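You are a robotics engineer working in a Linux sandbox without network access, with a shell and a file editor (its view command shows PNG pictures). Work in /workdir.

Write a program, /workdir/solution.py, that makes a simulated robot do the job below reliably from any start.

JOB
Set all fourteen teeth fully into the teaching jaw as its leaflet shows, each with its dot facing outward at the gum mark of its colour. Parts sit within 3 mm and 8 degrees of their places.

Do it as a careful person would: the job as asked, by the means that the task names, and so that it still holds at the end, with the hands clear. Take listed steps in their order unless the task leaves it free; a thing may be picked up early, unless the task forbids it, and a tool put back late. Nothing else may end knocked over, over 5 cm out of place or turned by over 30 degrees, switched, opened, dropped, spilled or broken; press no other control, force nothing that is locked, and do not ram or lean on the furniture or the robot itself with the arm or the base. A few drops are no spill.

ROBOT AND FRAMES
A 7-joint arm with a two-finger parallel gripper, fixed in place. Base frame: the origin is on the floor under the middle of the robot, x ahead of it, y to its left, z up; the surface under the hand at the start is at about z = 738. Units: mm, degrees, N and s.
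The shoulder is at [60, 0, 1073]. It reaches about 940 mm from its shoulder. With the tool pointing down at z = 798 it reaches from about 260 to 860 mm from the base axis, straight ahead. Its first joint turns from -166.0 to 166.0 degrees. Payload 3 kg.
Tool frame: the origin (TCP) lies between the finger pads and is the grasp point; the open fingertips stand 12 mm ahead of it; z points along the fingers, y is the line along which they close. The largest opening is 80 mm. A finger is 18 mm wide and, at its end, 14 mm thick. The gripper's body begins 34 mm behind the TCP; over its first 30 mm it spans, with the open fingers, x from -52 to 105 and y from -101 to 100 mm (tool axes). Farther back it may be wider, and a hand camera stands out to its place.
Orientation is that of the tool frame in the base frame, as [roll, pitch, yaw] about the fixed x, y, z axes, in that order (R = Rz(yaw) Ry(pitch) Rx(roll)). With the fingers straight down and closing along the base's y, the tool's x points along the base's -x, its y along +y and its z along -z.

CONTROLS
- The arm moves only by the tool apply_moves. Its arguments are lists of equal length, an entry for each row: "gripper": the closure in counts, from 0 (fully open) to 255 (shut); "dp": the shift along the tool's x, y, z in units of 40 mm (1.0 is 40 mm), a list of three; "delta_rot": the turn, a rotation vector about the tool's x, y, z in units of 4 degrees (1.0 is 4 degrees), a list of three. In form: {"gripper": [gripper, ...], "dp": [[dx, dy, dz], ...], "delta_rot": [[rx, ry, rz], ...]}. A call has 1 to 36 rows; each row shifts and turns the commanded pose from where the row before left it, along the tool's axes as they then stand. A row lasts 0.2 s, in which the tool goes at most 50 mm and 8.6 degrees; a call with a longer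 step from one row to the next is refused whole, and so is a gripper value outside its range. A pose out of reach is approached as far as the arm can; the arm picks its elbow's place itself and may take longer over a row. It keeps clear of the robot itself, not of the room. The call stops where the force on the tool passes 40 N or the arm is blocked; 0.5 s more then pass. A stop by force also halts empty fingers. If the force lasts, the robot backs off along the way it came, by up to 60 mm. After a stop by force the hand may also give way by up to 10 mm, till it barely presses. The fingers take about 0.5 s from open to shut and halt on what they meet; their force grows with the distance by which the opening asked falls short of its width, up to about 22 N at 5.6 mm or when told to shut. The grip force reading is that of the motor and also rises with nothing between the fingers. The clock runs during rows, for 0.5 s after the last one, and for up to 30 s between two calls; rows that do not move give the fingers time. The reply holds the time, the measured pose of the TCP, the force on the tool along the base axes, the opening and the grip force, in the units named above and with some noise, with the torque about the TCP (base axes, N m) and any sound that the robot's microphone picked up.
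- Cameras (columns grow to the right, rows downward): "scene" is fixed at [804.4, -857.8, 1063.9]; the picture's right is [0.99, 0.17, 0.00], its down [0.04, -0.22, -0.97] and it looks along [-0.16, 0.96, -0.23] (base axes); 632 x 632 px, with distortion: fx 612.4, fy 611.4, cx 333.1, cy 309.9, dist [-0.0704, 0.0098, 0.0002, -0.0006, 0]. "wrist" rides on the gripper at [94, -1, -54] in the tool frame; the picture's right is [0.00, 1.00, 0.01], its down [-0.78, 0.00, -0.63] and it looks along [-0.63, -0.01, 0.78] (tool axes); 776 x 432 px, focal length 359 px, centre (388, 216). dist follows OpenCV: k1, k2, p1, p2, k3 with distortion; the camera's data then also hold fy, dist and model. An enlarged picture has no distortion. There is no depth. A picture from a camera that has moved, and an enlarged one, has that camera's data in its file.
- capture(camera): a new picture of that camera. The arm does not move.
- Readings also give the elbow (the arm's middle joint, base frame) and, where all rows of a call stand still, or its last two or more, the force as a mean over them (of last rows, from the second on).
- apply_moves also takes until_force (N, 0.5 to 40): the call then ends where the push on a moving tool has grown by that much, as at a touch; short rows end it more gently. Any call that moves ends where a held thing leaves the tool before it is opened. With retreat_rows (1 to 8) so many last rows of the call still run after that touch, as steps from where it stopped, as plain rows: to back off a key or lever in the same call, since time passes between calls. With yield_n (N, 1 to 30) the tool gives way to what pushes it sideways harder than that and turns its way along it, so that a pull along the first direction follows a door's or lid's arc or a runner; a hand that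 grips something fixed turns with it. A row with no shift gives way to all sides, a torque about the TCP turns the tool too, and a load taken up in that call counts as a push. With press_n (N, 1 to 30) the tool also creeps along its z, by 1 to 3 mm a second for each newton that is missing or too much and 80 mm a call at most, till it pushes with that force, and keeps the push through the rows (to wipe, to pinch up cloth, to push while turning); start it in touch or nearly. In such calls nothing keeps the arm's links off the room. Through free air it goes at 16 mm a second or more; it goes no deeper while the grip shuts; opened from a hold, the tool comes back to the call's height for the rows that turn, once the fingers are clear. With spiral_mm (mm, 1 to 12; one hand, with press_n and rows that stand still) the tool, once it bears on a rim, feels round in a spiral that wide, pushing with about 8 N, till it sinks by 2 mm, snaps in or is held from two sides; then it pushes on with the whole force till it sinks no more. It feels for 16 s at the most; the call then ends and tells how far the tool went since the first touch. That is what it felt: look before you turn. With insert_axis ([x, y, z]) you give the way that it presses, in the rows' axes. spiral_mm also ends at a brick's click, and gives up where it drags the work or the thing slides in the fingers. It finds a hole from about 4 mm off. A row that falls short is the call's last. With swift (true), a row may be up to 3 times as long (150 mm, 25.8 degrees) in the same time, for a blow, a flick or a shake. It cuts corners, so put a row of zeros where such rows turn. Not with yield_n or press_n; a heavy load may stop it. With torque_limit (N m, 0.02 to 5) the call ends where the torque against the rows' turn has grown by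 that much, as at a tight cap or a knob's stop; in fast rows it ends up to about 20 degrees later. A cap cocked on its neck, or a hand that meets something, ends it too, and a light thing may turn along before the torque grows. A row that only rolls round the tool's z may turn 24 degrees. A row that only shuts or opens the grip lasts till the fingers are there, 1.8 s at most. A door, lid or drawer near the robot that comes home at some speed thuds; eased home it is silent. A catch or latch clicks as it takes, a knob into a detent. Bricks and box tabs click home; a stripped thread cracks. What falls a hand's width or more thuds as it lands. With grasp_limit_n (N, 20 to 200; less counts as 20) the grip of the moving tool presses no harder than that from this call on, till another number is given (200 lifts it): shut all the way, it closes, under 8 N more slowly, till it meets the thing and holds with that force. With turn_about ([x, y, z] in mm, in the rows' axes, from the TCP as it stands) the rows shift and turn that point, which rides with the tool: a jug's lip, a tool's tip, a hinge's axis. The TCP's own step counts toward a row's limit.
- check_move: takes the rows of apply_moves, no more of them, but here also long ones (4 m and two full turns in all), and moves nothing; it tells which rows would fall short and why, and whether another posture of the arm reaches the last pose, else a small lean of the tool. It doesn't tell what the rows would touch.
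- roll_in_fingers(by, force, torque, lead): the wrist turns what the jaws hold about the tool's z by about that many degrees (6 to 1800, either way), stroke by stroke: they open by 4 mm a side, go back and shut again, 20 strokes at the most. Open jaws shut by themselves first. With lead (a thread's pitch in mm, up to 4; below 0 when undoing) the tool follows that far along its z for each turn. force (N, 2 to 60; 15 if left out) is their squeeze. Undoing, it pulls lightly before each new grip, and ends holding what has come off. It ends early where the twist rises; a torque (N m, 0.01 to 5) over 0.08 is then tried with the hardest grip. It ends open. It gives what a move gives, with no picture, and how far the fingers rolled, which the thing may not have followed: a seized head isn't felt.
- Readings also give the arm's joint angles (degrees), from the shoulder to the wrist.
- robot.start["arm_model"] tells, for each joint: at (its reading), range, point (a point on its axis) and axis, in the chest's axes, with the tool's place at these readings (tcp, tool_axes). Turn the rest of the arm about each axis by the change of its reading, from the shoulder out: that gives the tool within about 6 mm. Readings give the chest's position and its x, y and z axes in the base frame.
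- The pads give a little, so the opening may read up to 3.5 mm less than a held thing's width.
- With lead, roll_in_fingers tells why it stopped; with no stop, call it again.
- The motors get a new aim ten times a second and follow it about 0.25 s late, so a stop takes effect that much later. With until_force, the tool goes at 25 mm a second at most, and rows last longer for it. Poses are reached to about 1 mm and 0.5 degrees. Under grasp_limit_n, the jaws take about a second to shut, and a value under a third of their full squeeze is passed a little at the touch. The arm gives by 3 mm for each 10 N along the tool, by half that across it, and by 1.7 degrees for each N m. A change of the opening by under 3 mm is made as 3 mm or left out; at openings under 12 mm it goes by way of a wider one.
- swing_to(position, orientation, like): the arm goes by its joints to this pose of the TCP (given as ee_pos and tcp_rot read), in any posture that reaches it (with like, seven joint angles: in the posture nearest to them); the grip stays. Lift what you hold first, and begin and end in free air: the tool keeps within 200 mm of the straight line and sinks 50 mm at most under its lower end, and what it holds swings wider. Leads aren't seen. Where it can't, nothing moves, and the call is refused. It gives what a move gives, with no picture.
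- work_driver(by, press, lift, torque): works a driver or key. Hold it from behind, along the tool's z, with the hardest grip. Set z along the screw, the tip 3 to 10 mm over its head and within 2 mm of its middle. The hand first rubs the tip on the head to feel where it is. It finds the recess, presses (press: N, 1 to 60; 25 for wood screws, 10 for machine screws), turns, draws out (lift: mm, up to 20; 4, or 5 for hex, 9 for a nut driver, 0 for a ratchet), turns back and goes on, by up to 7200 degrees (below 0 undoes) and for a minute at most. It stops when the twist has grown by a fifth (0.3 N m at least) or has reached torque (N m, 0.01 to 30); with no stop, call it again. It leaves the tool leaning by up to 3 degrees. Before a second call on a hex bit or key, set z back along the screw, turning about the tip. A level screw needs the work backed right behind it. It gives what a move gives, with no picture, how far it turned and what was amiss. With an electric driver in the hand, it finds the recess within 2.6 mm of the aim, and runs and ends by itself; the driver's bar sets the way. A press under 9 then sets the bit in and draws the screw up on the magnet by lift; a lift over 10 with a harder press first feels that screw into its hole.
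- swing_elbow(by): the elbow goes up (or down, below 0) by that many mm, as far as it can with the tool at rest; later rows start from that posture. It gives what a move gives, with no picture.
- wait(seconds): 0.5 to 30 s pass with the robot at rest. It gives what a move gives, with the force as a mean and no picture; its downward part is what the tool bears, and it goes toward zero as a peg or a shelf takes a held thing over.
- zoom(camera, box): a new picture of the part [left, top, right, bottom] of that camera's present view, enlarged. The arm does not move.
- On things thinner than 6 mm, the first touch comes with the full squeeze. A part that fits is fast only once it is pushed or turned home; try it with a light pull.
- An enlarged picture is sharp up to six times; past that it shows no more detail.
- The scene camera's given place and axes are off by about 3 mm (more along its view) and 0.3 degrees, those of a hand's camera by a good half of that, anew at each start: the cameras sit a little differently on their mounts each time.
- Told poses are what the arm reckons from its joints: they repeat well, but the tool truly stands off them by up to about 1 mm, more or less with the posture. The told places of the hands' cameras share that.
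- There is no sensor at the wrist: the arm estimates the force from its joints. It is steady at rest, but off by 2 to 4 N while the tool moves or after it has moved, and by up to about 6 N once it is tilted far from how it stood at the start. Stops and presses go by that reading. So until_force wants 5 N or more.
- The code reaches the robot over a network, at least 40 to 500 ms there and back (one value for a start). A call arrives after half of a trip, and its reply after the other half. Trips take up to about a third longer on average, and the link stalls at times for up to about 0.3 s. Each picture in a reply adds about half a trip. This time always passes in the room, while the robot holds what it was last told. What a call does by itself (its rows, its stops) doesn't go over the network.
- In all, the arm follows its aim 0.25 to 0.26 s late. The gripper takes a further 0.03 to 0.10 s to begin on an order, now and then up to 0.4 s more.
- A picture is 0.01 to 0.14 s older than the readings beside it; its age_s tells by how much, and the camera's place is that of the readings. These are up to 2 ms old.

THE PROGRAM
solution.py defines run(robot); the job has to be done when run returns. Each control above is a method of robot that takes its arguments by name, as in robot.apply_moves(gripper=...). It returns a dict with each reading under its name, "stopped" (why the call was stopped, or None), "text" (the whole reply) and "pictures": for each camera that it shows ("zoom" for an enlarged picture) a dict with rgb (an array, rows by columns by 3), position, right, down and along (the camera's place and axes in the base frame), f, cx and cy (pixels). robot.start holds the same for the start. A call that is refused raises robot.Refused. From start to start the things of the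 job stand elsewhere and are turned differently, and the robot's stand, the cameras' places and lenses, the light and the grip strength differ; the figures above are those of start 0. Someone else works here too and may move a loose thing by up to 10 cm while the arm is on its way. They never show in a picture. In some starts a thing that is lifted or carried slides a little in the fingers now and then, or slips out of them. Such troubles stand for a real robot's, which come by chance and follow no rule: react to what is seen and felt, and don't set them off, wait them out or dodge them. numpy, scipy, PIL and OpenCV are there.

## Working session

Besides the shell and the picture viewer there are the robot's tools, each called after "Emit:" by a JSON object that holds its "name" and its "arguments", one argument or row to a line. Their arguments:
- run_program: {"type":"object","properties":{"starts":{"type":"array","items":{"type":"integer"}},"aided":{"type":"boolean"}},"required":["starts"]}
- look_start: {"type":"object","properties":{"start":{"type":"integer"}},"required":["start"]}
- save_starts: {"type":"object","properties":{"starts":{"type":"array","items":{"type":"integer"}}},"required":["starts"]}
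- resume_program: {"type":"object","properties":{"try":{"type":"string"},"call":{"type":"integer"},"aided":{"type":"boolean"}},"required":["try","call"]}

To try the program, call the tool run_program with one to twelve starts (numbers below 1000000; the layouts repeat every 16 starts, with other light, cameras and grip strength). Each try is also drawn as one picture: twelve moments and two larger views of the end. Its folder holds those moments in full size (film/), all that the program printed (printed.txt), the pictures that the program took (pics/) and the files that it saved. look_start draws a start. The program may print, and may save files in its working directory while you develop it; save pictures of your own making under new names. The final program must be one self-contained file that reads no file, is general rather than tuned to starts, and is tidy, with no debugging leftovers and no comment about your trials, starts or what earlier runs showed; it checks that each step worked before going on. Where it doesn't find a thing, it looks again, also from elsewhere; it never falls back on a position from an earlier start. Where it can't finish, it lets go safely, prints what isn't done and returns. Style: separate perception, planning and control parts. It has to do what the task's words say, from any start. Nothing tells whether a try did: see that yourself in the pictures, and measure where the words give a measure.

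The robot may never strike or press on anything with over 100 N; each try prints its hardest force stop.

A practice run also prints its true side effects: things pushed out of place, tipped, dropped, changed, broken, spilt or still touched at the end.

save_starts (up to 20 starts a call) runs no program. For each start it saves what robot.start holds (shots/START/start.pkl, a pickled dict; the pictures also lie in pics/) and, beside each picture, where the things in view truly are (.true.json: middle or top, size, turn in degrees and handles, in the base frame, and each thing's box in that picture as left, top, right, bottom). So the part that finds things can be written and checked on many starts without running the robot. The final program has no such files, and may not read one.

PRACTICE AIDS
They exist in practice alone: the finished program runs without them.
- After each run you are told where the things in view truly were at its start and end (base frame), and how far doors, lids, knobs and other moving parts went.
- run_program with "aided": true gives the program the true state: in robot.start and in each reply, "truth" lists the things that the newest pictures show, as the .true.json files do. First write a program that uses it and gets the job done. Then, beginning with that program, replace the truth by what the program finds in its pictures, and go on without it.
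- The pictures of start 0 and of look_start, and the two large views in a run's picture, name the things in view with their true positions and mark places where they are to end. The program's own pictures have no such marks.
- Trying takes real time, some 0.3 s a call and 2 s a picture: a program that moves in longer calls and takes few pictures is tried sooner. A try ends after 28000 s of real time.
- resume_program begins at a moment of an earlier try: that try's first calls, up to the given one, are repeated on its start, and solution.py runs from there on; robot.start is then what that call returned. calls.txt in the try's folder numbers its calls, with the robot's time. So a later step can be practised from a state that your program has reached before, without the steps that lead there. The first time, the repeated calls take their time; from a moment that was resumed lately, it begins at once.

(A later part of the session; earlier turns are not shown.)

```bash
cd /workdir && cat src/p9*
```

```text
# =============================================================================================
# Control: the arm and its camera
# =============================================================================================


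class Setback(Exception):
    """A step did not work out."""


class Arm:
    def __init__(self, robot):
        self.robot, self.reading, self.closure = robot, robot.start, 0
        self.linkage = Linkage(robot.start)
        self.lens = View(robot.start["pictures"]["wrist"])
        self.camera = Camera(inverse(self.pose) @ self.lens.pose, self.lens.size / 2 / self.lens.f)
        self.correction, self.gains = np.eye(4), np.ones(3)

    @property
    def pose(self):
        return make_pose(self.reading["ee_pos"], Rotation.from_euler("xyz", self.reading["tcp_rot"], degrees=True).as_matrix())

    @property
    def joints(self):
        return np.array(self.reading["joint angles"])

    @property
    def gap(self):
        return self.reading["finger_gap"]

    @property
    def shut(self):
        return self.gap < 4

    def _call(self, control, **arguments):
        try:
            return control(**arguments)
        except self.robot.Refused as refusal:
            raise Setback(f"the robot refused: {refusal}") from refusal

    def _rows(self, poses):
        steps = [inverse(a) @ b for a, b in zip([self.pose] + poses, poses)]
        return dict(gripper=[self.closure] * len(steps), dp=[(step[:3, 3] / 40).tolist() for step in steps],
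                    delta_rot=[(turn_vector(step[:3, :3]) / 4).tolist() for step in steps])

    def follow(self, poses, **options):
        """Moves through poses and lets the arm settle; False if it was stopped."""
        poses = poses + poses[-1:] * 2
        while poses:
            poses = self.linkage.paced(self.joints, [self.pose] + poses) or in_rows([self.pose] + poses)
            self.reading = self._call(self.robot.apply_moves, **self._rows(poses[:36]), **options)
            if self.reading["stopped"]:
                return False
            poses = poses[36:]
        return True

    def slide(self, goal, step=20.0, **options):
        return self.follow(even_steps(self.pose, goal, step, 4), **options)

    def press(self, force, rows, **options):
        """Pushes straight down."""
        self.reading = self._call(self.robot.apply_moves, **self._rows([self.pose] * rows), press_n=force,
                                  insert_axis=(-self.pose[2, :3]).tolist(), **options)

    def aim_gap(self, gap):
        """Sets the opening that the fingers take in the next move."""
        self.closure = int(np.clip(round(255 * (1 - gap / 80)), 0, 255))

    def set_gap(self, gap):
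        self.aim_gap(gap)
        self.follow([self.pose] * 2)

    def reaches(self, poses):
        """Whether the joints can follow a way, and the arm keeps clear of itself on it."""
        if self.linkage.paced(self.joints, [self.pose] + poses) is None:
            return False
        chosen = np.unique(np.linspace(0, len(poses) - 1, 24).round().astype(int))
        try:
            verdict = self.robot.check_move(**self._rows([poses[index] for index in chosen]))
        except self.robot.Refused:
            return False
        return "row" not in str(verdict.get("would fall short"))

    def straighten(self):
        """Takes out the elbow's sideways drift, which builds up as the hand turns to and fro."""
        place = dict(position=self.reading["ee_pos"], orientation=self.reading["tcp_rot"])
        if abs(self.joints[2]) > 20:
            for joints in self.linkage.straightening(self.joints):
                self.reading = self._call(self.robot.swing_to, **place, like=joints.tolist())
                if self.reading["stopped"]:
                    raise Setback(f"the arm {self.reading['stopped']}")

    def view_of(self, picture, tool, gap):
        return View(picture, self.correction, self.gains, tool, gap)

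    def look(self, point=None, half=None):
        """A picture from the hand camera: all that it sees, or enlarged to half mm around a point."""
        middle = extent = self.lens.size / 2
        if half:
            x, y, z = apply(inverse(self.pose @ self.camera.mount @ self.correction), point)
            extent = extent * np.clip(half * self.lens.f / z / extent[1], 1 / 6, 1)
            middle = np.clip(middle + self.lens.f * np.array([x, y]) / z, extent, self.lens.size - extent)
        box = np.clip([middle - extent, middle + extent], 0, self.lens.size).ravel().tolist()
        return self.view_of(self._call(self.robot.zoom, camera="wrist", box=box)["pictures"]["zoom"], self.pose, self.gap)


# =============================================================================================
# Control: looking around
# =============================================================================================

TOLD_SURFACE = 738.0
CLEAR_HEIGHT = 305.0


class Scout:
    """Moves the hand about, and keeps what is known of the table, the jaw and the teeth."""

    def __init__(self, arm):
        self.arm = arm
        self.jaw = self.table = self.shapes = None
        self.teeth = []
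        self.held = self.grasp = None
        self.surveys = 0

    def room(self, without=None):
        return Room(self.table, self.jaw, [tooth for tooth in self.teeth if tooth not in (without, self.held)])

    def seated(self, kind=None):
        return [tooth for tooth in self.teeth if tooth.side and kind in (None, tooth.kind)]

    def loose(self, kind=None):
        return [tooth for tooth in self.teeth if not tooth.side and kind in (None, tooth.kind)]

    def missing(self):
        """The names of the teeth that the jaw still lacks."""
        return [kind.name for kind in KINDS for _ in range(2 - len(self.seated(kind)))]

    @property
    def front(self):
        return bearing(-self.table.frame[:3, 1])

    def way_to(self, goal):
        """A free way to a tool pose that the arm can follow, or None."""
        gap, load = (self.grasp.width, apply(self.grasp.held, self.held.shape.points)) if self.held else (80, None)
        way = route(self.room(), self.arm.pose, goal, gap, load)
        return way if way and self.arm.reaches(way) else None

    def travel(self, way):
        if way is None:
            raise Setback("there is no free way")
        if not self.held:
            self.arm.aim_gap(80)
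        arrived = self.arm.follow(way)
        if self.held and self.arm.shut:
            raise self.lose(self.held, "has slipped out of the fingers")
        if not arrived:
            raise Setback(f"the arm {self.arm.reading['stopped']}")

    def _look_from_above(self, point, heading, surface):
        """A view from a height that clears the stands, wherever they are."""
        radius = np.clip(length(point[:2]), 380, 740)
        goal = make_pose(radius * towards(bearing(point)) + UP * (surface + CLEAR_HEIGHT), down(heading))
        risen = shifted(self.arm.pose, UP * max(goal[2, 3] - self.arm.pose[2, 3], 0))
        self.travel([risen] + between(risen, goal))
        self.arm.straighten()
        return self.arm.look()

    def look_from(self, tools, point=None, half=None):
        """A view from the first of some tool poses that the arm can get to, or None."""
        for way in filter(None, map(self.way_to, itertools.islice(tools, 25))):
            self.travel(way)
            self.arm.straighten()
            return self.arm.look(point, half)
        return None

    def look_over(self, point, heading, half=None):
        return self.look_from(viewpoints(self.room(), self.arm.camera, self.arm.pose, point, heading, 290), point, half)

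    def look_at(self, tooth, heading):
        tools = viewpoints(self.room(without=tooth), self.arm.camera, self.arm.pose, tooth.middle, heading, 210)
        return self.look_from(tools, tooth.middle, 44)

    def _first_sight(self):
        """Looks where the scene camera shows something pink, then all around, till it sees the jaw."""
        level, scene = TOLD_SURFACE + GUM_HEIGHT, View(self.arm.robot.start["pictures"]["scene"])
        around = [620 * towards(bearing(self.arm.pose[:3, 3]) + swing) for swing in (0, 30, 60, -30, -60, 90, -90)]
        for place in pink_places(scene, level)[:2] + around:
            view = self._look_from_above(place - 130 * towards(bearing(place)), bearing(place) + 180, TOLD_SURFACE)
            jaw = detect_jaw(view, level)
            if jaw is not None:
                return view, jaw
        raise Setback("the teaching jaw is nowhere to be seen")

    def _calibrate(self, views):
        """Fits the jaw and the camera's mount to some views, and returns these corrected."""
        sightings = []
        for view in views:
            jaw, seen = track_jaw(view, self.jaw, 22, view.fingers, 6, stretch=True)
            if jaw is not None:
                sightings.append(track_jaw(view, jaw, 2, view.fingers, 6, stretch=True)[1] or seen)
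        if len(sightings) < 2:
            raise Setback("the jaw is not where it was first seen")
        jaw, correction, misfit = calibrate(sightings, self.jaw)
        if misfit > 1.0:
            raise Setback("the views of the jaw disagree")
        self.jaw, self.arm.correction = jaw, correction
        return [self.arm.view_of(view.picture, view.tool, view.gap) for view in views]

    def explore(self):
        """Finds the jaw, maps the table from above, and calibrates the camera on closer views of the jaw."""
        first, self.jaw = self._first_sight()
        self.arm.gains = white_gains([first, self.arm.look(self.jaw.place(PLATE_MIDDLE), 20)], self.jaw)
        views = [self.arm.view_of(first.picture, first.tool, first.gap)]
        frame = table_frame(views, surfaces(views, self.jaw), self.jaw)
        front = bearing(-frame[:3, 1])
        views += [self._look_from_above(apply(frame, (x, -110, 0)), front, self.jaw.table) for x in (170, 380, -170, -380)]
        views = self._calibrate(views)
        self.table = Table(views, self.jaw)
        close = [self.look_from(jaw_viewpoints(self.room(), self.arm.camera, front + swing, pitch))
                 for swing, pitch in ((-90, -20), (-90, 30), (0, 0), (90, 30), (90, -20))]
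        self.table = Table(self._calibrate(views + [view for view in close if view])[:len(views)], self.jaw)
        self.shapes = {kind: ToothShape(kind, self.jaw.scale) for kind in KINDS}

    def _update_teeth(self, views):
        """Adds the loose teeth that some views show. Of two fits in one place, the clearer or newer one counts."""
        fits = [(presence(fit), Tooth(shape, fit.pose)) for kind, shape in self.shapes.items() if len(self.seated(kind)) < 2
                for fit in find_teeth(shape, views, self.table, self.jaw, self.seated())]
        least = -0.04 * ((self.surveys - 1) % 4)
        found = [tooth for merit, tooth in sorted(fits, key=lambda entry: -entry[0]) if merit > least]
        teeth = self.seated()
        for tooth in found + self.loose():
            if len(self.seated(tooth.kind)) < 2 and all(length(tooth.middle - other.middle) > 14 for other in teeth):
                teeth.append(tooth)
        self.teeth = teeth

    def lose(self, tooth, how):
        """Forgets a tooth that is not where it was believed to be."""
        self.teeth.remove(tooth)
        self.held = None
        return Setback(f"a {tooth.kind.name} {how}")

    def survey(self):
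        """Looks along the whole table both ways, each time from somewhat other places."""
        along, offset = bearing(self.table.frame[:3, 0]), (0, 50, -50)[self.surveys % 3]
        swing = (25, 5, 50, -15)[self.surveys % 4]
        self.surveys += 1
        points = [self.table.middle_line(x + offset) + UP * 20 for x in range(-400, 561, 160)]
        points = [point for point in points if length(point[:2]) < 950]
        stations = [(point, along + 180 + swing) for point in points] + [(point, along - swing) for point in points[::-1]]
        self._update_teeth(list(filter(None, itertools.starmap(self.look_over, stations))))

    def take_stock(self):
        self.survey()
        if any(len(self.loose(kind)) < 2 for kind in KINDS):
            self.survey()

    def survey_around(self, point):
        views = [self.look_over(np.r_[point[:2], self.table.z + 20], self.front + swing) for swing in (-80, -25, 30, 85)]
        self._update_teeth([view for view in views if view])

    def hidden_from(self, view, tooth):
        others = [other.points for other in self.teeth if other is not tooth]
        return covered(view, gum_pieces(self.jaw) + others, tooth.middle)

    def _next_heading(self, tooth, views):
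        """Where to look from next: toward the dot, from a new side, and without turning far."""
        facing = bearing(-tooth.pose[:3, 1]) if tilt_of(tooth.pose) < 20 else bearing(-tooth.pose[:3, 2])
        taken = [bearing(view.eye - tooth.middle) for view in views]

        def cost(heading):
            turning = abs(twist_of(make_pose(tooth.middle, down(heading))) - twist_of(self.arm.pose))
            return abs(wrap(heading - facing)) + turning / 4 + sum(5 * max(70 - abs(wrap(heading - other)), 0) for other in taken)

        return min(range(0, 360, 10), key=cost)

    def inspect(self, tooth):
        """Looks at a tooth from several sides till its pose is certain, and returns the views."""
        views = []
        for _ in range(5):
            views += filter(None, [self.look_at(tooth, self._next_heading(tooth, views))])
            if len(views) > 1:
                hidden = [self.hidden_from(view, tooth) for view in views]
                fits = locate(tooth.shape, tooth.middle, 15, views, hidden, self.table.z)
                if not fits or presence(fits[0]) < 0:
                    raise self.lose(tooth, "is not where it was")
                tooth.pose = fits[0].pose
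                if lead_of(fits) > 0.1 or not is_upright(tooth.pose):
                    break
        return views

    def socket_fit(self, tooth, view):
        """The fit of a tooth in its socket, or None if the view doesn't show it there."""
        others = [other for other in self.seated() if other is not tooth]
        fit = view and fit_seated(tooth.shape, tooth.pose, view, others)
        return fit if fit and presence(fit) > -0.05 else None

    def jaw_in(self, view):
        """The jaw as one view places it, or None if it shows no marks about where they were."""
        seen = find_marks(view, self.jaw, 4, covered(view, [tooth.points for tooth in self.teeth]))
        offsets = view.on_level(seen.pixels, self.jaw.pose[2, 3]) - self.jaw.place(MARKS[seen.marks])
        if not len(offsets) or np.median(length(offsets)) > 2.5:
            return None
        return Jaw(shifted(self.jaw.pose, np.median(offsets, 0)), self.jaw.scale)

    def find_jaw_again(self):
        """Looks for the jaw around its last place, and takes the seated teeth along with it."""
        level = self.jaw.pose[2, 3]
        for swing in (0, -50, 50, -100, 100):
            view = self.look_over(self.jaw.pose[:3, 3], self.front + swing)
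            jaw = view and (track_jaw(view, self.jaw, 8, view.fingers, 6)[0] or detect_jaw(view, level, self.jaw.scale))
            if jaw:
                self.jaw = jaw
                for tooth in self.seated():
                    tooth.pose = jaw.seat(tooth.kind, tooth.side)
                return
        raise Setback("the jaw is not to be seen")


# =============================================================================================
# Control: the job
# =============================================================================================

OVER_SEAT, OVER_TABLE = 54.0, 18.0
MOST_SETBACKS = 25


class Fitter:
    """Takes the teeth to their sockets."""

    def __init__(self, arm, scout):
        self.arm, self.scout = arm, scout
        self.setbacks, self.trouble_spot = 0, None

    def _plan(self, tooth, avoid):
        """The first plan that the arm can follow from end to end, or None."""
        room = self.scout.room(without=tooth)
        for grasp, places in Planner(room, tooth.shape, avoid).options(tooth.pose):
            approach = self.scout.way_to(hover_over(grasp.tool, tooth.points))
            for goal, side in places if approach else ():
                release = goal @ inverse(grasp.held)
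                over = shifted(release, UP * (OVER_SEAT * room.jaw.scale if side else OVER_TABLE))
                carry = route(room, grasp.tool, over, grasp.width, apply(grasp.held, tooth.shape.points))
                if carry and self.arm.reaches(approach + [grasp.tool] + carry + [release]):
                    return Plan(approach, grasp, goal, side)
        return None

    def _pick(self, tooth, plan, views):
        """Grips a tooth, after a last look at it."""
        arm, scout, grasp = self.arm, self.scout, plan.grasp
        scout.travel(plan.approach)
        views = views + [arm.look(tooth.middle, 36)]
        hidden = [scout.hidden_from(view, tooth) for view in views]
        if not still_there(tooth.shape, tooth.pose, views[-1], hidden[-1]):
            raise scout.lose(tooth, "has been moved")
        pose = settle(tooth.shape, tooth.pose, views, hidden, (2, 1.2, 0.7))
        tool = shifted(grasp.tool, apply(pose, tooth.shape.middle) - tooth.middle)
        arm.set_gap(grasp.opening)
        if not arm.slide(tool, until_force=12) and arm.pose[2, 3] > tool[2, 3] + 3:
            raise Setback(f"the fingers met something beside a {tooth.kind.name}")
        held = inverse(arm.pose) @ tool @ grasp.held
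        held[1, 3] = grasp.held[1, 3]
        arm.set_gap(0)
        if abs(arm.gap + PAD_GIVE - grasp.width) > 5:
            raise Setback(f"the fingers did not close on the {tooth.kind.name}")
        scout.held, scout.grasp = tooth, Grasp(arm.pose, held, arm.gap + PAD_GIVE, grasp.opening)

    def _carry(self, goal, trust):
        """Brings the held tooth to a pose, sees how it sits in the fingers, and returns the tool's pose in its frame."""
        arm, scout, tooth = self.arm, self.scout, self.scout.held
        scout.travel(scout.way_to(goal @ inverse(scout.grasp.held)))
        guess = arm.pose @ scout.grasp.held
        tooth.pose = fit_held(tooth.shape, guess, arm.look(apply(guess, UP * tooth.shape.root_length), 30), trust)
        scout.grasp = scout.grasp._replace(tool=arm.pose, held=inverse(arm.pose) @ tooth.pose)
        return inverse(scout.grasp.held)

    def _let_go(self, opening):
        self.arm.set_gap(opening)
        self.scout.held = None
        self.arm.slide(shifted(self.arm.pose, UP * 48))

    def _set_down(self, goal):
        tooth, grip = self.scout.held, self._carry(shifted(goal, UP * OVER_TABLE), trust=0.4)
        if self.arm.slide(shifted(goal, UP * 8) @ grip, until_force=10):
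            self.arm.slide(shifted(goal, -UP * 1.5) @ grip, 1.5, until_force=8)
        self._let_go(self.scout.grasp.opening)
        tooth.pose = goal

    def _push_home(self, side, trust):
        """One try at putting the held tooth into its socket; False if it is still out of it and in the fingers."""
        arm, scout, kind = self.arm, self.scout, self.scout.held.kind
        over, depth = UP * OVER_SEAT * scout.jaw.scale, SOCKET_DEPTH * scout.jaw.scale
        grip = self._carry(shifted(scout.jaw.seat(kind, side), over), trust)
        jaw = scout.jaw_in(arm.look())
        if jaw is None:
            scout.find_jaw_again()
            jaw, grip = scout.jaw, self._carry(shifted(scout.jaw.seat(kind, side), over), trust)
        home = jaw.seat(kind, side) @ grip
        arm.slide(shifted(home, 0.94 * over))
        if arm.slide(shifted(home, UP * (depth + 4)), until_force=10):
            arm.slide(shifted(home, -UP * 1.5), 2.0, until_force=12)
            if 1.0 < arm.pose[2, 3] - home[2, 3] < depth - 2:
                arm.press(15, 10, yield_n=3)
        rise = arm.pose[2, 3] - home[2, 3]
        if rise < depth / 2 or arm.shut:
            return True
        arm.slide(shifted(arm.pose, over - UP * rise), 8)
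        return False

    def _press_down(self, tooth, rise):
        """Pushes a tooth that stands proud home with the shut fingers."""
        top = tooth.pose[:3, 3] + UP * (tooth.shape.height + rise + 45)
        tools = [make_pose(top, down(bearing(way * tooth.pose[:3, 0]))) for way in (1, -1)]
        self.scout.travel(next(filter(None, map(self.scout.way_to, tools)), None))
        self.arm.set_gap(0)
        self.arm.slide(shifted(self.arm.pose, -UP * (35 + rise)), 2.0, until_force=12)
        self._let_go(0)

    def confirm(self, tooth, view=None):
        """Makes sure that a tooth sits fully in its socket."""
        for swing in (0, 50, -50, 0):
            fit = self.scout.socket_fit(tooth, view or self.scout.look_at(tooth, bearing(-tooth.pose[:3, 1]) + swing))
            if is_home(tooth, fit):
                return
            if fit:
                self._press_down(tooth, fit.pose[2, 3] - tooth.pose[2, 3])
            view = None
        raise self.scout.lose(tooth, "is not home in its socket")

    def _insert(self, side):
        scout, tooth = self.scout, self.scout.held
        if not any(self._push_home(side, trust) for trust in (1, 0, 0)):
            raise Setback(f"the {tooth.kind.name} does not go in")
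        self._let_go(scout.grasp.width + RELEASE)
        tooth.pose, tooth.side = scout.jaw.seat(tooth.kind, side), side
        self.confirm(tooth, self.arm.look(apply(tooth.pose, UP * 30 * scout.jaw.scale), 34))

    def _advance(self, tooth, avoid=None):
        """Takes a tooth one step on: into its socket, or to a place from where it can go there."""
        views = self.scout.inspect(tooth)
        plan = self._plan(tooth, avoid)
        if plan is None:
            return False
        self._pick(tooth, plan, views)
        if plan.side:
            self._insert(plan.side)
        else:
            self._set_down(plan.goal)
        return True

    def _make_room(self, tooth):
        """Moves the nearest other tooth that can be moved away from one that can't be got at."""
        others = sorted(self.scout.loose(), key=lambda other: length(other.middle - tooth.middle))[1:]
        if not any(self._advance(other, tooth.middle) for other in others if length(other.middle - tooth.middle) < 140):
            raise Setback(f"there is no way to take the {tooth.kind.name}")

    def free_hand(self):
        """Sets down what the hand holds, and lifts the hand clear."""
        arm, scout = self.arm, self.scout
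        if scout.held:
            planner = Planner(scout.room(), scout.held.shape)
            for upright in (True, False):
                for goal in itertools.islice(planner.set_downs(scout.grasp, upright), 20):
                    if scout.way_to(shifted(goal, UP * OVER_TABLE) @ inverse(scout.grasp.held)):
                        self._set_down(goal)
                        return
            arm.slide(shifted(arm.pose, UP * (scout.table.z + 15 - arm.pose[2, 3])), 4, until_force=8)
        if scout.held or arm.pose[2, 3] < scout.table.z + 90:
            self._let_go(arm.gap + RELEASE)

    def _recover(self):
        """After a setback, frees the hand and sees how things stand now."""
        self.free_hand()
        self.scout.find_jaw_again()
        self.scout.survey_around(self.trouble_spot)
        self.trouble_spot = None

    def _note(self, setback, tooth):
        print(f"Setback: {setback}.")
        self.setbacks += 1
        self.trouble_spot = self.arm.pose[:3, 3] if tooth is None or self.arm.closure else tooth.middle

    def fit_pair(self, kind):
        """Carries out one step of the leaflet."""
        scout, searches = self.scout, 0
        for _ in range(20):
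            if len(scout.seated(kind)) == 2 or self.setbacks > MOST_SETBACKS:
                return
            tooth = None
            try:
                if self.trouble_spot is not None:
                    self._recover()
                tooth = min(scout.loose(kind), default=None,
                            key=lambda tooth: length(tooth.middle - self.arm.pose[:3, 3]) + 10 * tilt_of(tooth.pose))
                if tooth is None:
                    if searches == 3:
                        return
                    searches += 1
                    scout.survey()
                elif not self._advance(tooth):
                    self._make_room(tooth)
            except Setback as setback:
                self._note(setback, tooth)

    def review(self):
        """Looks the jaw over from three sides, and takes a closer look at each tooth that is not clearly home."""
        scout = self.scout
        doubtful, tooth = scout.seated(), None
        try:
            scout.find_jaw_again()
            for swing in (-70, 70, 0):
                view = scout.look_over(scout.jaw.pose[:3, 3], scout.front + swing, 105 * scout.jaw.scale)
                doubtful = [tooth for tooth in doubtful if not is_home(tooth, scout.socket_fit(tooth, view))]
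            for tooth in doubtful:
                self.confirm(tooth)
        except Setback as setback:
            self._note(setback, tooth)


def attempt(step, tries):
    """Whether a step works out within so many tries."""
    for _ in range(tries):
        try:
            step()
            return True
        except Setback as setback:
            print(f"Setback: {setback}.")
    return False


def run(robot):
    arm = Arm(robot)
    scout = Scout(arm)
    fitter = Fitter(arm, scout)
    if attempt(scout.explore, 3):
        attempt(scout.take_stock, 2)
        for _ in range(2):
            if scout.missing():
                for kind in KINDS:
                    fitter.fit_pair(kind)
                attempt(fitter.free_hand, 3)
                fitter.review()
    print(f"Not done; not in the jaw: {', '.join(scout.missing())}." if scout.missing() else "All fourteen teeth are home.")
```

```bash
cd /workdir && cat src/p7* src/p8*
```

```text
# =============================================================================================
# Planning: reach and clearance
# =============================================================================================

SHOULDER = np.array([60.0, 0.0, 1073.0])
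UPPER_ARM, FOREARM, WRIST_BACK, WRIST_SIDE, STRETCH = 326.6, 392.8, 207.0, 88.0, 710.0
TWIST_RANGE = (70.0, 380.0)
ROW_STEP, JOINT_STEP = (45.0, 8.3), 11.0

Posture = namedtuple("Posture", "wrist outward stretch bend")

# The hand behind the fingers as rounded boxes in the tool frame: low, high, radius.
HAND = (((-21, -102, -60), (21, 102, -34), 0), ((-30, -102, -112), (30, 102, -60), 0),
        ((-52, -17, -86), (-30, 17, -43), 0), ((30, -6, -100), (80, 6, -65), 0),
        ((89, -8, -65), (89, 8, -65), 19), ((-26, -80, -132), (26, 80, -132), 20),
        ((0, 0, -250), (0, 0, -165), 58))


def down(heading):
    """The axes of a tool that points straight down, with its camera toward a heading."""
    return np.stack([towards(heading), towards(heading - 90), -UP], 1)


def posture(position, pointing):
    """How the arm stands, elbow up, for a place of the TCP and a direction of the fingers."""
    knuckle = position - WRIST_BACK * pointing - SHOULDER
    radial = forearm = unit(knuckle * (1, 1, 0))
    across = np.eye(3) - np.outer(pointing, pointing)
    for _ in range(3):
        outward = unit(across @ (forearm + (0.3 + max(-2 * forearm @ across @ radial, 0)) * radial))
        wrist = knuckle - WRIST_SIDE * outward
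        stretch, line = length(wrist), unit(wrist)
        cosine = min((stretch ** 2 + FOREARM ** 2 - UPPER_ARM ** 2) / (2 * stretch * FOREARM), 1.0)
        forearm = cosine * line - np.sqrt(1 - cosine ** 2) * unit(UP - line[2] * line)
    return Posture(SHOULDER + wrist, outward, stretch, np.degrees(np.arctan2(forearm @ outward, forearm @ pointing)))


def twist_of(tool, stance=None):
    """The hand's turn on the wrist, counted without a jump across the last joint's range."""
    x, y, _ = (stance or posture(tool[:3, 3], tool[:3, 2])).outward @ tool[:3, :3]
    return (bearing((x, y)) - 45) % 360 + 45


def twisted_tool(position, pointing, twist):
    x = turn(-pointing * twist) @ posture(position, pointing).outward
    return make_pose(position, np.stack([x, np.cross(pointing, x), pointing], 1))


def strain(tool):
    """A cost that grows toward the limits of the arm, and is infinite beyond them."""
    stance = posture(tool[:3, 3], tool[:3, 2])
    twist = twist_of(tool, stance)
    spare = np.array([(STRETCH - stance.stretch) / 30, (stance.stretch - 190) / 40, stance.bend / 25,
                      (twist - TWIST_RANGE[0]) / 20, (TWIST_RANGE[1] - twist) / 20, (length(tool[:2, 3]) - 310) / 40])
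    return np.inf if spare.min() < 0 else 15 * np.sum(np.maximum(1 - spare, 0) ** 2)


class Linkage:
    """The arm's joints. Along a way the robot turns them as little as it can, so their course can be foretold."""

    def __init__(self, start):
        model, chest = start["arm_model"], make_pose(start["chest position"], np.transpose(start["chest axes"]))
        self.axes, self.pivots = unit(model["axis"] @ chest[:3, :3].T), apply(chest, model["point"])
        self.at, self.tool = np.array(model["at"]), chest @ make_pose(model["tcp"], np.transpose(model["tool_axes"]))
        # The wide margin of the fifth joint keeps the wrist from turning over.
        self.low, self.high = np.transpose(model["range"]) + np.outer((1, -1), (8, 5, 8, 3, 40, 8, 6))

    def forward(self, joints):
        """The tool's pose, and how it changes with each joint."""
        frame, axes, pivots = np.eye(4), [], []
        for axis, pivot, angle in zip(self.axes, self.pivots, joints - self.at):
            axes.append(frame[:3, :3] @ axis)
            pivots.append(apply(frame, pivot))
            frame = frame @ turned(np.eye(4), turn(axis * angle), pivot)
        tool = frame @ self.tool
        return tool, np.c_[np.radians(np.cross(axes, tool[:3, 3] - pivots)), axes].T

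    def solve(self, joints, goal, free=1):
        for _ in range(3):
            tool, jacobian = self.forward(joints)
            miss = np.r_[goal[:3, 3] - tool[:3, 3], turn_vector(goal[:3, :3] @ tool[:3, :3].T)]
            joints = joints + np.linalg.pinv(jacobian * free) @ miss
        return joints

    def paced(self, joints, poses):
        """A way, without its start, in rows that suit every joint; None if a joint would whirl or near its end."""
        low, high = np.minimum(self.low, joints - 1), np.maximum(self.high, joints + 1)
        rows = poses[:1]
        for pose in in_rows(poses):
            before, joints = joints, self.solve(joints, pose)
            haste = np.abs(joints - before).max() / JOINT_STEP
            if haste > 4 or (joints < low).any() or (joints > high).any():
                return None
            rows += even_steps(rows[-1], pose, *ROW_STEP, max(haste, 1))
        return rows[1:]

    def straightening(self, joints):
        """Postures, a little apart and all with the tool where it is, that bring the elbow upright."""
        tool, postures = self.forward(joints)[0], []
        for third in np.linspace(joints[2], 0, int(abs(joints[2]) / 3) + 2)[1:]:
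            before, joints = joints, self.solve(np.r_[joints[:2], third, joints[3:]], tool, np.arange(7) != 2)
            beyond = (joints < np.minimum(self.low, before)) | (joints > np.maximum(self.high, before))
            if beyond.any() or np.abs(joints - before).max() > JOINT_STEP:
                break
            postures.append(joints)
        return postures[::-6][::-1]


def in_rows(poses):
    """A way, without its start, in steps that one row can make."""
    return [pose for a, b in zip(poses, poses[1:]) for pose in even_steps(a, b, *ROW_STEP)]


def box_points(low, high, step):
    return np.array(list(itertools.product(*(np.linspace(a, b, int(np.ceil((b - a) / step)) + 1)
                                             for a, b in zip(low, high)))))


def box_distances(points, boxes):
    """For each box, its least distance from some points."""
    low, high = (np.array([box[end] for box in boxes], float)[:, None] for end in (0, 1))
    beyond = np.maximum(low - points, points - high)
    return (length(np.maximum(beyond, 0)) + np.minimum(beyond.max(2), 0)).min(1, initial=1e3)


def rim_points(half, z):
    points = box_points((-half[0], -half[1], z), (half[0], half[1], z), 5)
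    return points[(np.abs(points[:, :2]) > np.subtract(half, 0.1)).any(1)]


HAND_POINTS, HAND_RADII = map(np.concatenate, zip(*(
    (points := box_points(low, high, 52), np.full(len(points), radius)) for low, high, radius in HAND)))


class Room:
    """All that the hand has to keep clear of: the table, the stands, the jaw, the racks and some teeth."""

    def __init__(self, table, jaw, teeth):
        self.table, self.jaw, self.teeth = table, jaw, teeth
        scale, sections = jaw.scale, gum_sections()
        self.slabs = [(shifted(jaw.pose, -UP * GUM_HEIGHT * scale), np.multiply(PLATE_HALF, scale), PLATE_HEIGHT * scale)]
        clouds = [jaw.place(ndimage.zoom(sections, (5, 4, 1), order=1).reshape(-1, 3))]
        for rack in table.racks:
            self.slabs.append((rack.pose, np.multiply(RACK_HALF, scale), scale * (RACK_HEIGHT if rack.overturned else RACK_PLATE)))
            clouds += [apply(rack.pose, (rim_points([RACK_CUP_HALF] * 2, RACK_HEIGHT) + cup) * scale) for cup in RACK_CUPS]
        clouds += [apply(pose, rim_points(half, height)) for pose, half, height in self.slabs]
        self.points = np.vstack(clouds + [tooth.points[::2] for tooth in teeth])

    def floor(self, points):
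        """The height of the table, or of the plate that lies on it, under some points."""
        heights = [height * (np.abs((points - pose[:3, 3]) @ pose[:3, :2]) < half).all(-1) for pose, half, height in self.slabs]
        return self.table.z + np.max(heights, 0)

    def finger_room(self, tool, gap):
        boxes = finger_boxes(gap)
        near = self.points[length(self.points - tool[:3, 3]) < gap / 2 + 65]
        return box_distances(apply(inverse(tool), near), boxes).min()

    def tip_room(self, tool, gap):
        tips = apply(tool, np.vstack([corners(*box) for box in finger_boxes(gap)[:2]]))
        return (tips[:, 2] - self.floor(tips)).min()

    def hand_room(self, tool):
        """The clearance of the hand behind the fingers; the stands, being less well known, count as nearer."""
        points = np.vstack([apply(tool, HAND_POINTS), posture(tool[:3, 3], tool[:3, 2]).wrist])
        radii = np.r_[HAND_RADII, 72]
        room = (np.minimum(points[:, 2] - self.floor(points), self.table.stand_distance(points) - 5) - radii).min()
        if room > 0:
            near = apply(inverse(tool), self.points[self.points[:, 2] > (points[:, 2] - radii).min() - 25])
            near = near[(near[:, 2] < -10) & (np.abs(near[:, :2]) < 135).all(1)]
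            room = min(room, (box_distances(near, HAND) - [radius for _, _, radius in HAND]).min())
        return room

    def cost(self, tool, gap, snug=False):
        """How awkward a pose is, infinite if it can't be taken. Snug fingers may graze seated teeth."""
        cost = strain(tool)
        for room, least, ample, weight in ((lambda: self.tip_room(tool, gap), 1.0, 2.0, 2),
                                           (lambda: self.hand_room(tool), 3.0, 15.0, 30),
                                           (lambda: self.finger_room(tool, gap) + 2.5 * snug, 1.2, 5.0, 30)):
            if cost < np.inf:
                spare = (room() - least) / (ample - least)
                cost += np.inf if spare < 0 else weight * max(1 - spare, 0) ** 2
        return cost

    def passable(self, tool, gap, load=None, margin=12.0):
        """Whether the hand, and the points of a load in the tool frame, pass a pose with room to spare."""
        if posture(tool[:3, 3], tool[:3, 2]).stretch > STRETCH + 2 or self.hand_room(tool) < margin / 2:
            return False
        if load is not None:
            points = apply(tool, load)
            under = self.points[length((self.points - points.mean(0))[:, :2]) < 25 + margin]
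            if points[:, 2].min() < under[:, 2].max(initial=self.floor(points).max()) + margin / 2:
                return False
        return min(self.tip_room(tool, gap), self.finger_room(tool, gap)) > margin

    def hides(self, eye, point):
        """Whether something stands in the line of sight."""
        way, offsets = unit(eye - point), self.points - point
        along = offsets @ way
        return ((along > 12) & (length(offsets - along[:, None] * way) < 6)).any()


def cheapest(options, extra_cost, limit=np.inf):
    """Yields (cost, item) for (base cost, item) options, cheapest first, working out as few extra costs as it can."""
    heap = [(cost, index, False, item) for index, (cost, item) in enumerate(options)]
    heapq.heapify(heap)
    while heap and heap[0][0] < limit:
        cost, index, complete, item = heapq.heappop(heap)
        if complete:
            yield cost, item
        else:
            heapq.heappush(heap, (cost + extra_cost(item), index, True, item))


# =============================================================================================
# Planning: routes and viewpoints
# =============================================================================================


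def between(start, goal, step=35.0):
    """Poses along a straight line, turning the way that the wrist can; the start is left out."""
    twists = twist_of(start), twist_of(goal)
    sweep = abs(twists[1] - twists[0]) + angle_between(start[:3, 2], goal[:3, 2])
    count = int(np.ceil(max(length(goal[:3, 3] - start[:3, 3]) / step, sweep / 7.5, 1)))
    mixes = [(start + (goal - start) * t, np.interp(t, (0, 1), twists)) for t in np.arange(1, count) / count]
    return [twisted_tool(mix[:3, 3], unit(mix[:3, 2]), twist) for mix, twist in mixes] + [goal]


def route(room, start, goal, gap, load=None):
    """Poses that lead up from the start, across and down to the goal, as low as is safe; None if there is no way."""
    table = room.table
    front = -table.frame[:3, 1]

    def drawn_back(pose, distance):
        x, y, _ = table.local(pose[:3, 3])
        return shifted(pose, front * max(y + distance - np.interp(x, table.xs, table.feet), 0))

    for margin, distance, height in itertools.product((12, 5), (0, 90, 140, 190), (70, 95, 120, 145, 180)):
        over = [shifted(pose, UP * max(table.z + height - pose[2, 3], 0)) for pose in (start, goal)]
        stops = [over[0], drawn_back(over[0], distance), drawn_back(over[1], distance), over[1]]
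        for turning in (None, 1, 2):
            way = list(stops)
            if turning:
                way.insert(2, make_pose(stops[turning][:3, 3], stops[3 - turning][:3, :3]))
            across = [pose for a, b in zip(way, way[1:]) if not np.allclose(a, b) for pose in between(a, b, 25)]
            if all(room.passable(pose, gap, load, margin) for pose in across[:-1]):
                return between(start, over[0]) + across + between(over[1], goal)
    return None


Camera = namedtuple("Camera", "mount half_view")


def viewpoints(room, camera, start, target, heading, distance, radius=32.0):
    """Yields tool poses from which the hand camera sees a target, preferring to look from a heading."""
    outward, twist = unit((target - SHOULDER) * (1, 1, 0)), twist_of(start)
    options = []
    for swing, slope, lean, skew in itertools.product(range(-160, 181, 20), (47, 36, 58, 24), (0, 18, 34), (0, 25, -25)):
        axes = least_turn(-UP, np.tan(np.radians(lean)) * outward - UP) @ down(heading + swing + skew)
        eye = target + distance * unit(np.tan(np.radians(slope)) * towards(heading + swing) + UP)
        cost = abs(swing) / 2 + (slope - 47) ** 2 / 15 + lean / 4 + abs(skew) / 5
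        options.append((cost, make_pose(eye - axes @ camera.mount[:3, 3], axes)))

    def extra_cost(tool):
        x, y, z = apply(inverse(tool @ camera.mount), target)
        if z < 0 or ((np.abs([x, y]) + radius) / z > camera.half_view).any():
            return np.inf
        cost, eye = strain(tool), apply(tool, camera.mount[:3, 3])
        if cost == np.inf or not room.table.in_sight(eye, target) or not room.passable(tool, 80, margin=20):
            return np.inf
        return cost + 25 * room.hides(eye, target - UP * 10) + abs(twist_of(tool) - twist) / 20

    return (tool for _, tool in cheapest(options, extra_cost))


def jaw_viewpoints(room, camera, heading, pitch):
    """Yields tool poses of one orientation in which the camera aims at the jaw, the nearest first."""
    axes = down(heading) @ turn((0, pitch, 0))
    for distance in range(190, 400, 30):
        tool = make_pose(room.jaw.pose[:3, 3] - axes @ apply(camera.mount, UP * distance), axes)
        if tool[2, 3] > room.table.z + 115 and strain(tool) < np.inf and room.passable(tool, 80, margin=30):
            yield tool


def hover_over(tool, points):
    """A tool pose raised till the fingertips are above some points."""
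    return shifted(tool, UP * max(points[:, 2].max() + 27 - tool[2, 3], 25))


# =============================================================================================
# Planning: grasps, and where to take a tooth
# =============================================================================================

PAD_MIDDLE, PAD_GIVE = 3.0, 1.2
RELEASE = 6.0
EASY = 50.0

# held is the tooth's pose in the tool frame; goal is its pose when let go; side is None short of the jaw.
Grasp = namedtuple("Grasp", "tool held width opening")
Plan = namedtuple("Plan", "approach grasp goal side")


def is_upright(pose):
    return tilt_of(pose) < 1


class Planner:
    """Finds ways to take one tooth: into its socket if the grip allows, else to a better place on the table."""

    def __init__(self, room, shape, avoid=None):
        self.room, self.shape, self.avoid = room, shape, avoid
        self.sides = {1, -1} - {tooth.side for tooth in room.teeth if tooth.kind is shape.kind}

    def options(self, pose):
        """Yields grasps, the most direct first, each with the places (goal, side) that it can take the tooth to."""
        if self.avoid is None:
            yield from self._into_jaw(pose, EASY)
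        yield from self._onto_table(pose, upright=True)
        if self.avoid is None:
            yield from self._into_jaw(pose, np.inf)
        if not is_upright(pose):
            yield from self._onto_table(pose, upright=False)

    def _grips(self, pose, square):
        """(cost, closing heading, contact in the tooth's frame) of the ways to squeeze a tooth with level fingers."""
        first = bearing(pose[:3, 1]) if abs(pose[2, 2]) > 0.98 else bearing(pose[:3, 2]) + 90
        for heading in first + np.arange(0, 360, 15):
            x, y, z = np.abs(towards(heading) @ pose[:3, :3])
            askew, cornered = np.degrees(np.arcsin(min(z, 1))), 45 - abs(bearing((x, y)) - 45)
            if askew > 78 and not square:
                yield 25, heading, self.shape.middle
            elif askew < (12 if square else 31):
                heights = ((0, 28), (2, 31), (10, 34)) if pose[2, 2] > 0.8 else ((0, 28), (4, 24), (6, 32), (20, 17), (30, 9))
                for cost, height in heights:
                    yield cost + askew + 0.4 * cornered * abs(pose[2, 2]), heading, UP * height * self.shape.scale

    def _grasp(self, pose, heading, pitch, contact, aside, spare):
        """The grasp for one choice of the free values, or None if the pads would miss."""
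        contact, axes = apply(pose, contact), down(heading + 90) @ turn((0, pitch, 0))
        tool = make_pose(contact - axes @ (aside, 0, PAD_MIDDLE), axes)
        points = apply(inverse(tool) @ pose, self.shape.points)
        opening = min(2 * np.abs(points[np.abs(points[:, 0]) < 22, 1]).max() + spare, 79)
        tool = shifted(tool, UP * max(2 - self.room.tip_room(tool, opening), 0))
        held, contact = inverse(tool) @ pose, apply(inverse(tool), contact)
        if abs(held[1, 2]) < 0.7:
            held = turned(held, least_turn(held[:3, 2], held[:3, 2] * (1, 0, 1)), contact)
        points = apply(held, self.shape.points)
        on_pad = (np.abs(points[:, 0]) < 11) & (np.abs(points[:, 2] - PAD_MIDDLE) < 11)
        if abs(contact[0]) > 7 or contact[2] > 10 or not on_pad.any() or box_distances(points, HAND[:3]).min() < 2:
            return None
        return Grasp(tool, held, np.ptp(points[on_pad, 1]), opening)

    def _grasps(self, pose, grips, pitches, later_cost, limit=np.inf):
        """Yields the best grasp for each orientation, by their own cost and by that of what follows."""
        options = [(cost + pitch ** 2 / 60 + 2 * abs(aside) + (14 - spare), (heading, pitch, contact, aside, spare))
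                   for (cost, heading, contact), pitch, aside, spare in itertools.product(grips, pitches, (0, -4, 4), (14, 7))]
        taken = set()

        def extra_cost(choice):
            grasp = None if choice[:2] in taken else self._grasp(pose, *choice)
            cost = np.inf if grasp is None else later_cost(grasp)
            return cost if cost == np.inf else cost + self.room.cost(grasp.tool, grasp.opening)

        for _, choice in cheapest(options, extra_cost, limit):
            if choice[:2] not in taken:
                taken.add(choice[:2])
                yield self._grasp(pose, *choice)

    def _seating_cost(self, grasp, side):
        seat = self.room.jaw.seat(self.shape.kind, side)
        toward_teeth = grasp.held[0, 0] * side < 0
        return self.room.cost(seat @ inverse(grasp.held), grasp.width + RELEASE, snug=True) + 4 * toward_teeth

    def _into_jaw(self, pose, limit):
        """Between its neighbours a tooth can only be held by its outer and inner face."""
        def later_cost(grasp):
            return min((self._seating_cost(grasp, side) for side in self.sides), default=np.inf)

        if is_upright(pose):
            grips = [grip for grip in self._grips(pose, square=True) if abs(towards(grip[1]) @ pose[:3, 1]) > 0.99]
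            for grasp in self._grasps(pose, grips, range(-30, 31, 6), later_cost, limit):
                sides = sorted((self._seating_cost(grasp, side), side) for side in self.sides)
                yield grasp, iter([(self.room.jaw.seat(self.shape.kind, side), side) for cost, side in sides if cost < np.inf])

    @cached_property
    def _spots(self):
        """(cost, point) of some free places on the table."""
        table = self.room.table
        points = table.grid[::6, ::6].reshape(-1, 3)
        points = points[(self.room.floor(points) == table.z) & (table.edge_distance(points) > 35)]
        clear = cKDTree(self.room.points[:, :2]).query(points[:, :2])[0] - self.shape.radius
        stand, radius = table.stand_distance(points), length(points[:, :2])
        costs = (30 * ramp(clear, 45, 10) + 30 * ramp(table.edge_distance(points), 90, 35) + 20 * ramp(stand, 100, 40)
                 + 20 * ramp(radius, 700, 840) + 20 * ramp(radius, 520, 400)
                 + 0.02 * length(points - self.room.jaw.pose[:3, 3]))
        costs[(clear < 10) | (stand < 40) | (radius < 380) | (radius > 840)] = np.inf
        if self.avoid is not None:
            costs[length(points - self.avoid) < 170] = np.inf
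        spots = []
        while len(spots) < 10 and costs.min(initial=np.inf) < np.inf:
            spots.append((costs.min(), points[costs.argmin()]))
            costs[length(points - spots[-1][1]) < 40] = np.inf
        return spots

    def _resting(self, axes, spot):
        """The pose in which a tooth with these axes touches the table at a spot."""
        middle = axes @ self.shape.middle * (1, 1, 0)
        return make_pose(spot - middle - UP * (self.shape.points @ axes[2]).min(), axes)

    def _rest_axes(self, grasp, upright):
        """The axes, up to a turn about the vertical, with which a held tooth can be set on a bare table."""
        axes = grasp.tool[:3, :3] @ grasp.held[:3, :3]
        ways = [axes[:, 2]] if abs(axes[2, 2]) < 0.8 else [grasp.tool[:3, 0], -grasp.tool[:3, 0]]
        choices = [np.eye(3)] if upright else [least_turn(axes[:, 2], unit(way * (1, 1, 0)) + 0.08 * UP) @ axes for way in ways]
        tips = np.vstack([corners(*box) for box in finger_boxes(grasp.opening)])
        tools = [self._resting(axes, np.zeros(3)) @ inverse(grasp.held) for axes in choices]
        rooms = [min((apply(tool, HAND_POINTS)[:, 2] - HAND_RADII).min(), 15 * apply(tool, tips)[:, 2].min()) for tool in tools]
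        return choices[np.argmax(rooms)], max(rooms)

    def set_downs(self, grasp, upright):
        """Yields poses on the table in which a held tooth can be left, the easiest first, and no two alike."""
        axes, _ = self._rest_axes(grasp, upright)
        options = [(cost, (yaw, self._resting(turn(UP * yaw) @ axes, spot))) for cost, spot in self._spots for yaw in range(0, 360, 20)]
        taken = []

        def extra_cost(choice):
            goal = choice[1]
            tool = goal @ inverse(grasp.held)
            cost = self.room.cost(shifted(tool, UP), grasp.opening) + abs(twist_of(tool) - twist_of(grasp.tool)) / 40
            if upright and cost < np.inf:
                cost += min(self.room.cost(make_pose(goal[:3, 3] + UP * 31 * self.shape.scale, down(bearing(way * goal[:3, 0]))),
                                           2 * self.shape.radius + 14) for way in (1, -1))
            return cost

        for _, (yaw, goal) in cheapest(options, extra_cost):
            if all(abs(wrap(yaw - other)) > 30 or length(goal[:3, 3] - place) > 100 for other, place in taken):
                taken.append((yaw, goal[:3, 3]))
                yield goal

    def _leads_on(self, goal):
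        """Whether a tooth that is left in this pose can be taken a step further."""
        sequels = self._into_jaw(goal, EASY) if is_upright(goal) else self._onto_table(goal, upright=True)
        return self.avoid is not None or any(next(places, None) for _, places in sequels)

    def _onto_table(self, pose, upright):
        def later_cost(grasp):
            room = self._rest_axes(grasp, upright)[1]
            return np.inf if room < 4 else 30 * ramp(room, 15, 3) ** 2

        grips = list(self._grips(pose, square=upright))
        for grasp in itertools.islice(self._grasps(pose, grips, range(-50, 51, 5), later_cost), 16):
            yield grasp, ((goal, None) for goal in itertools.islice(self.set_downs(grasp, upright), 16) if self._leads_on(goal))
```

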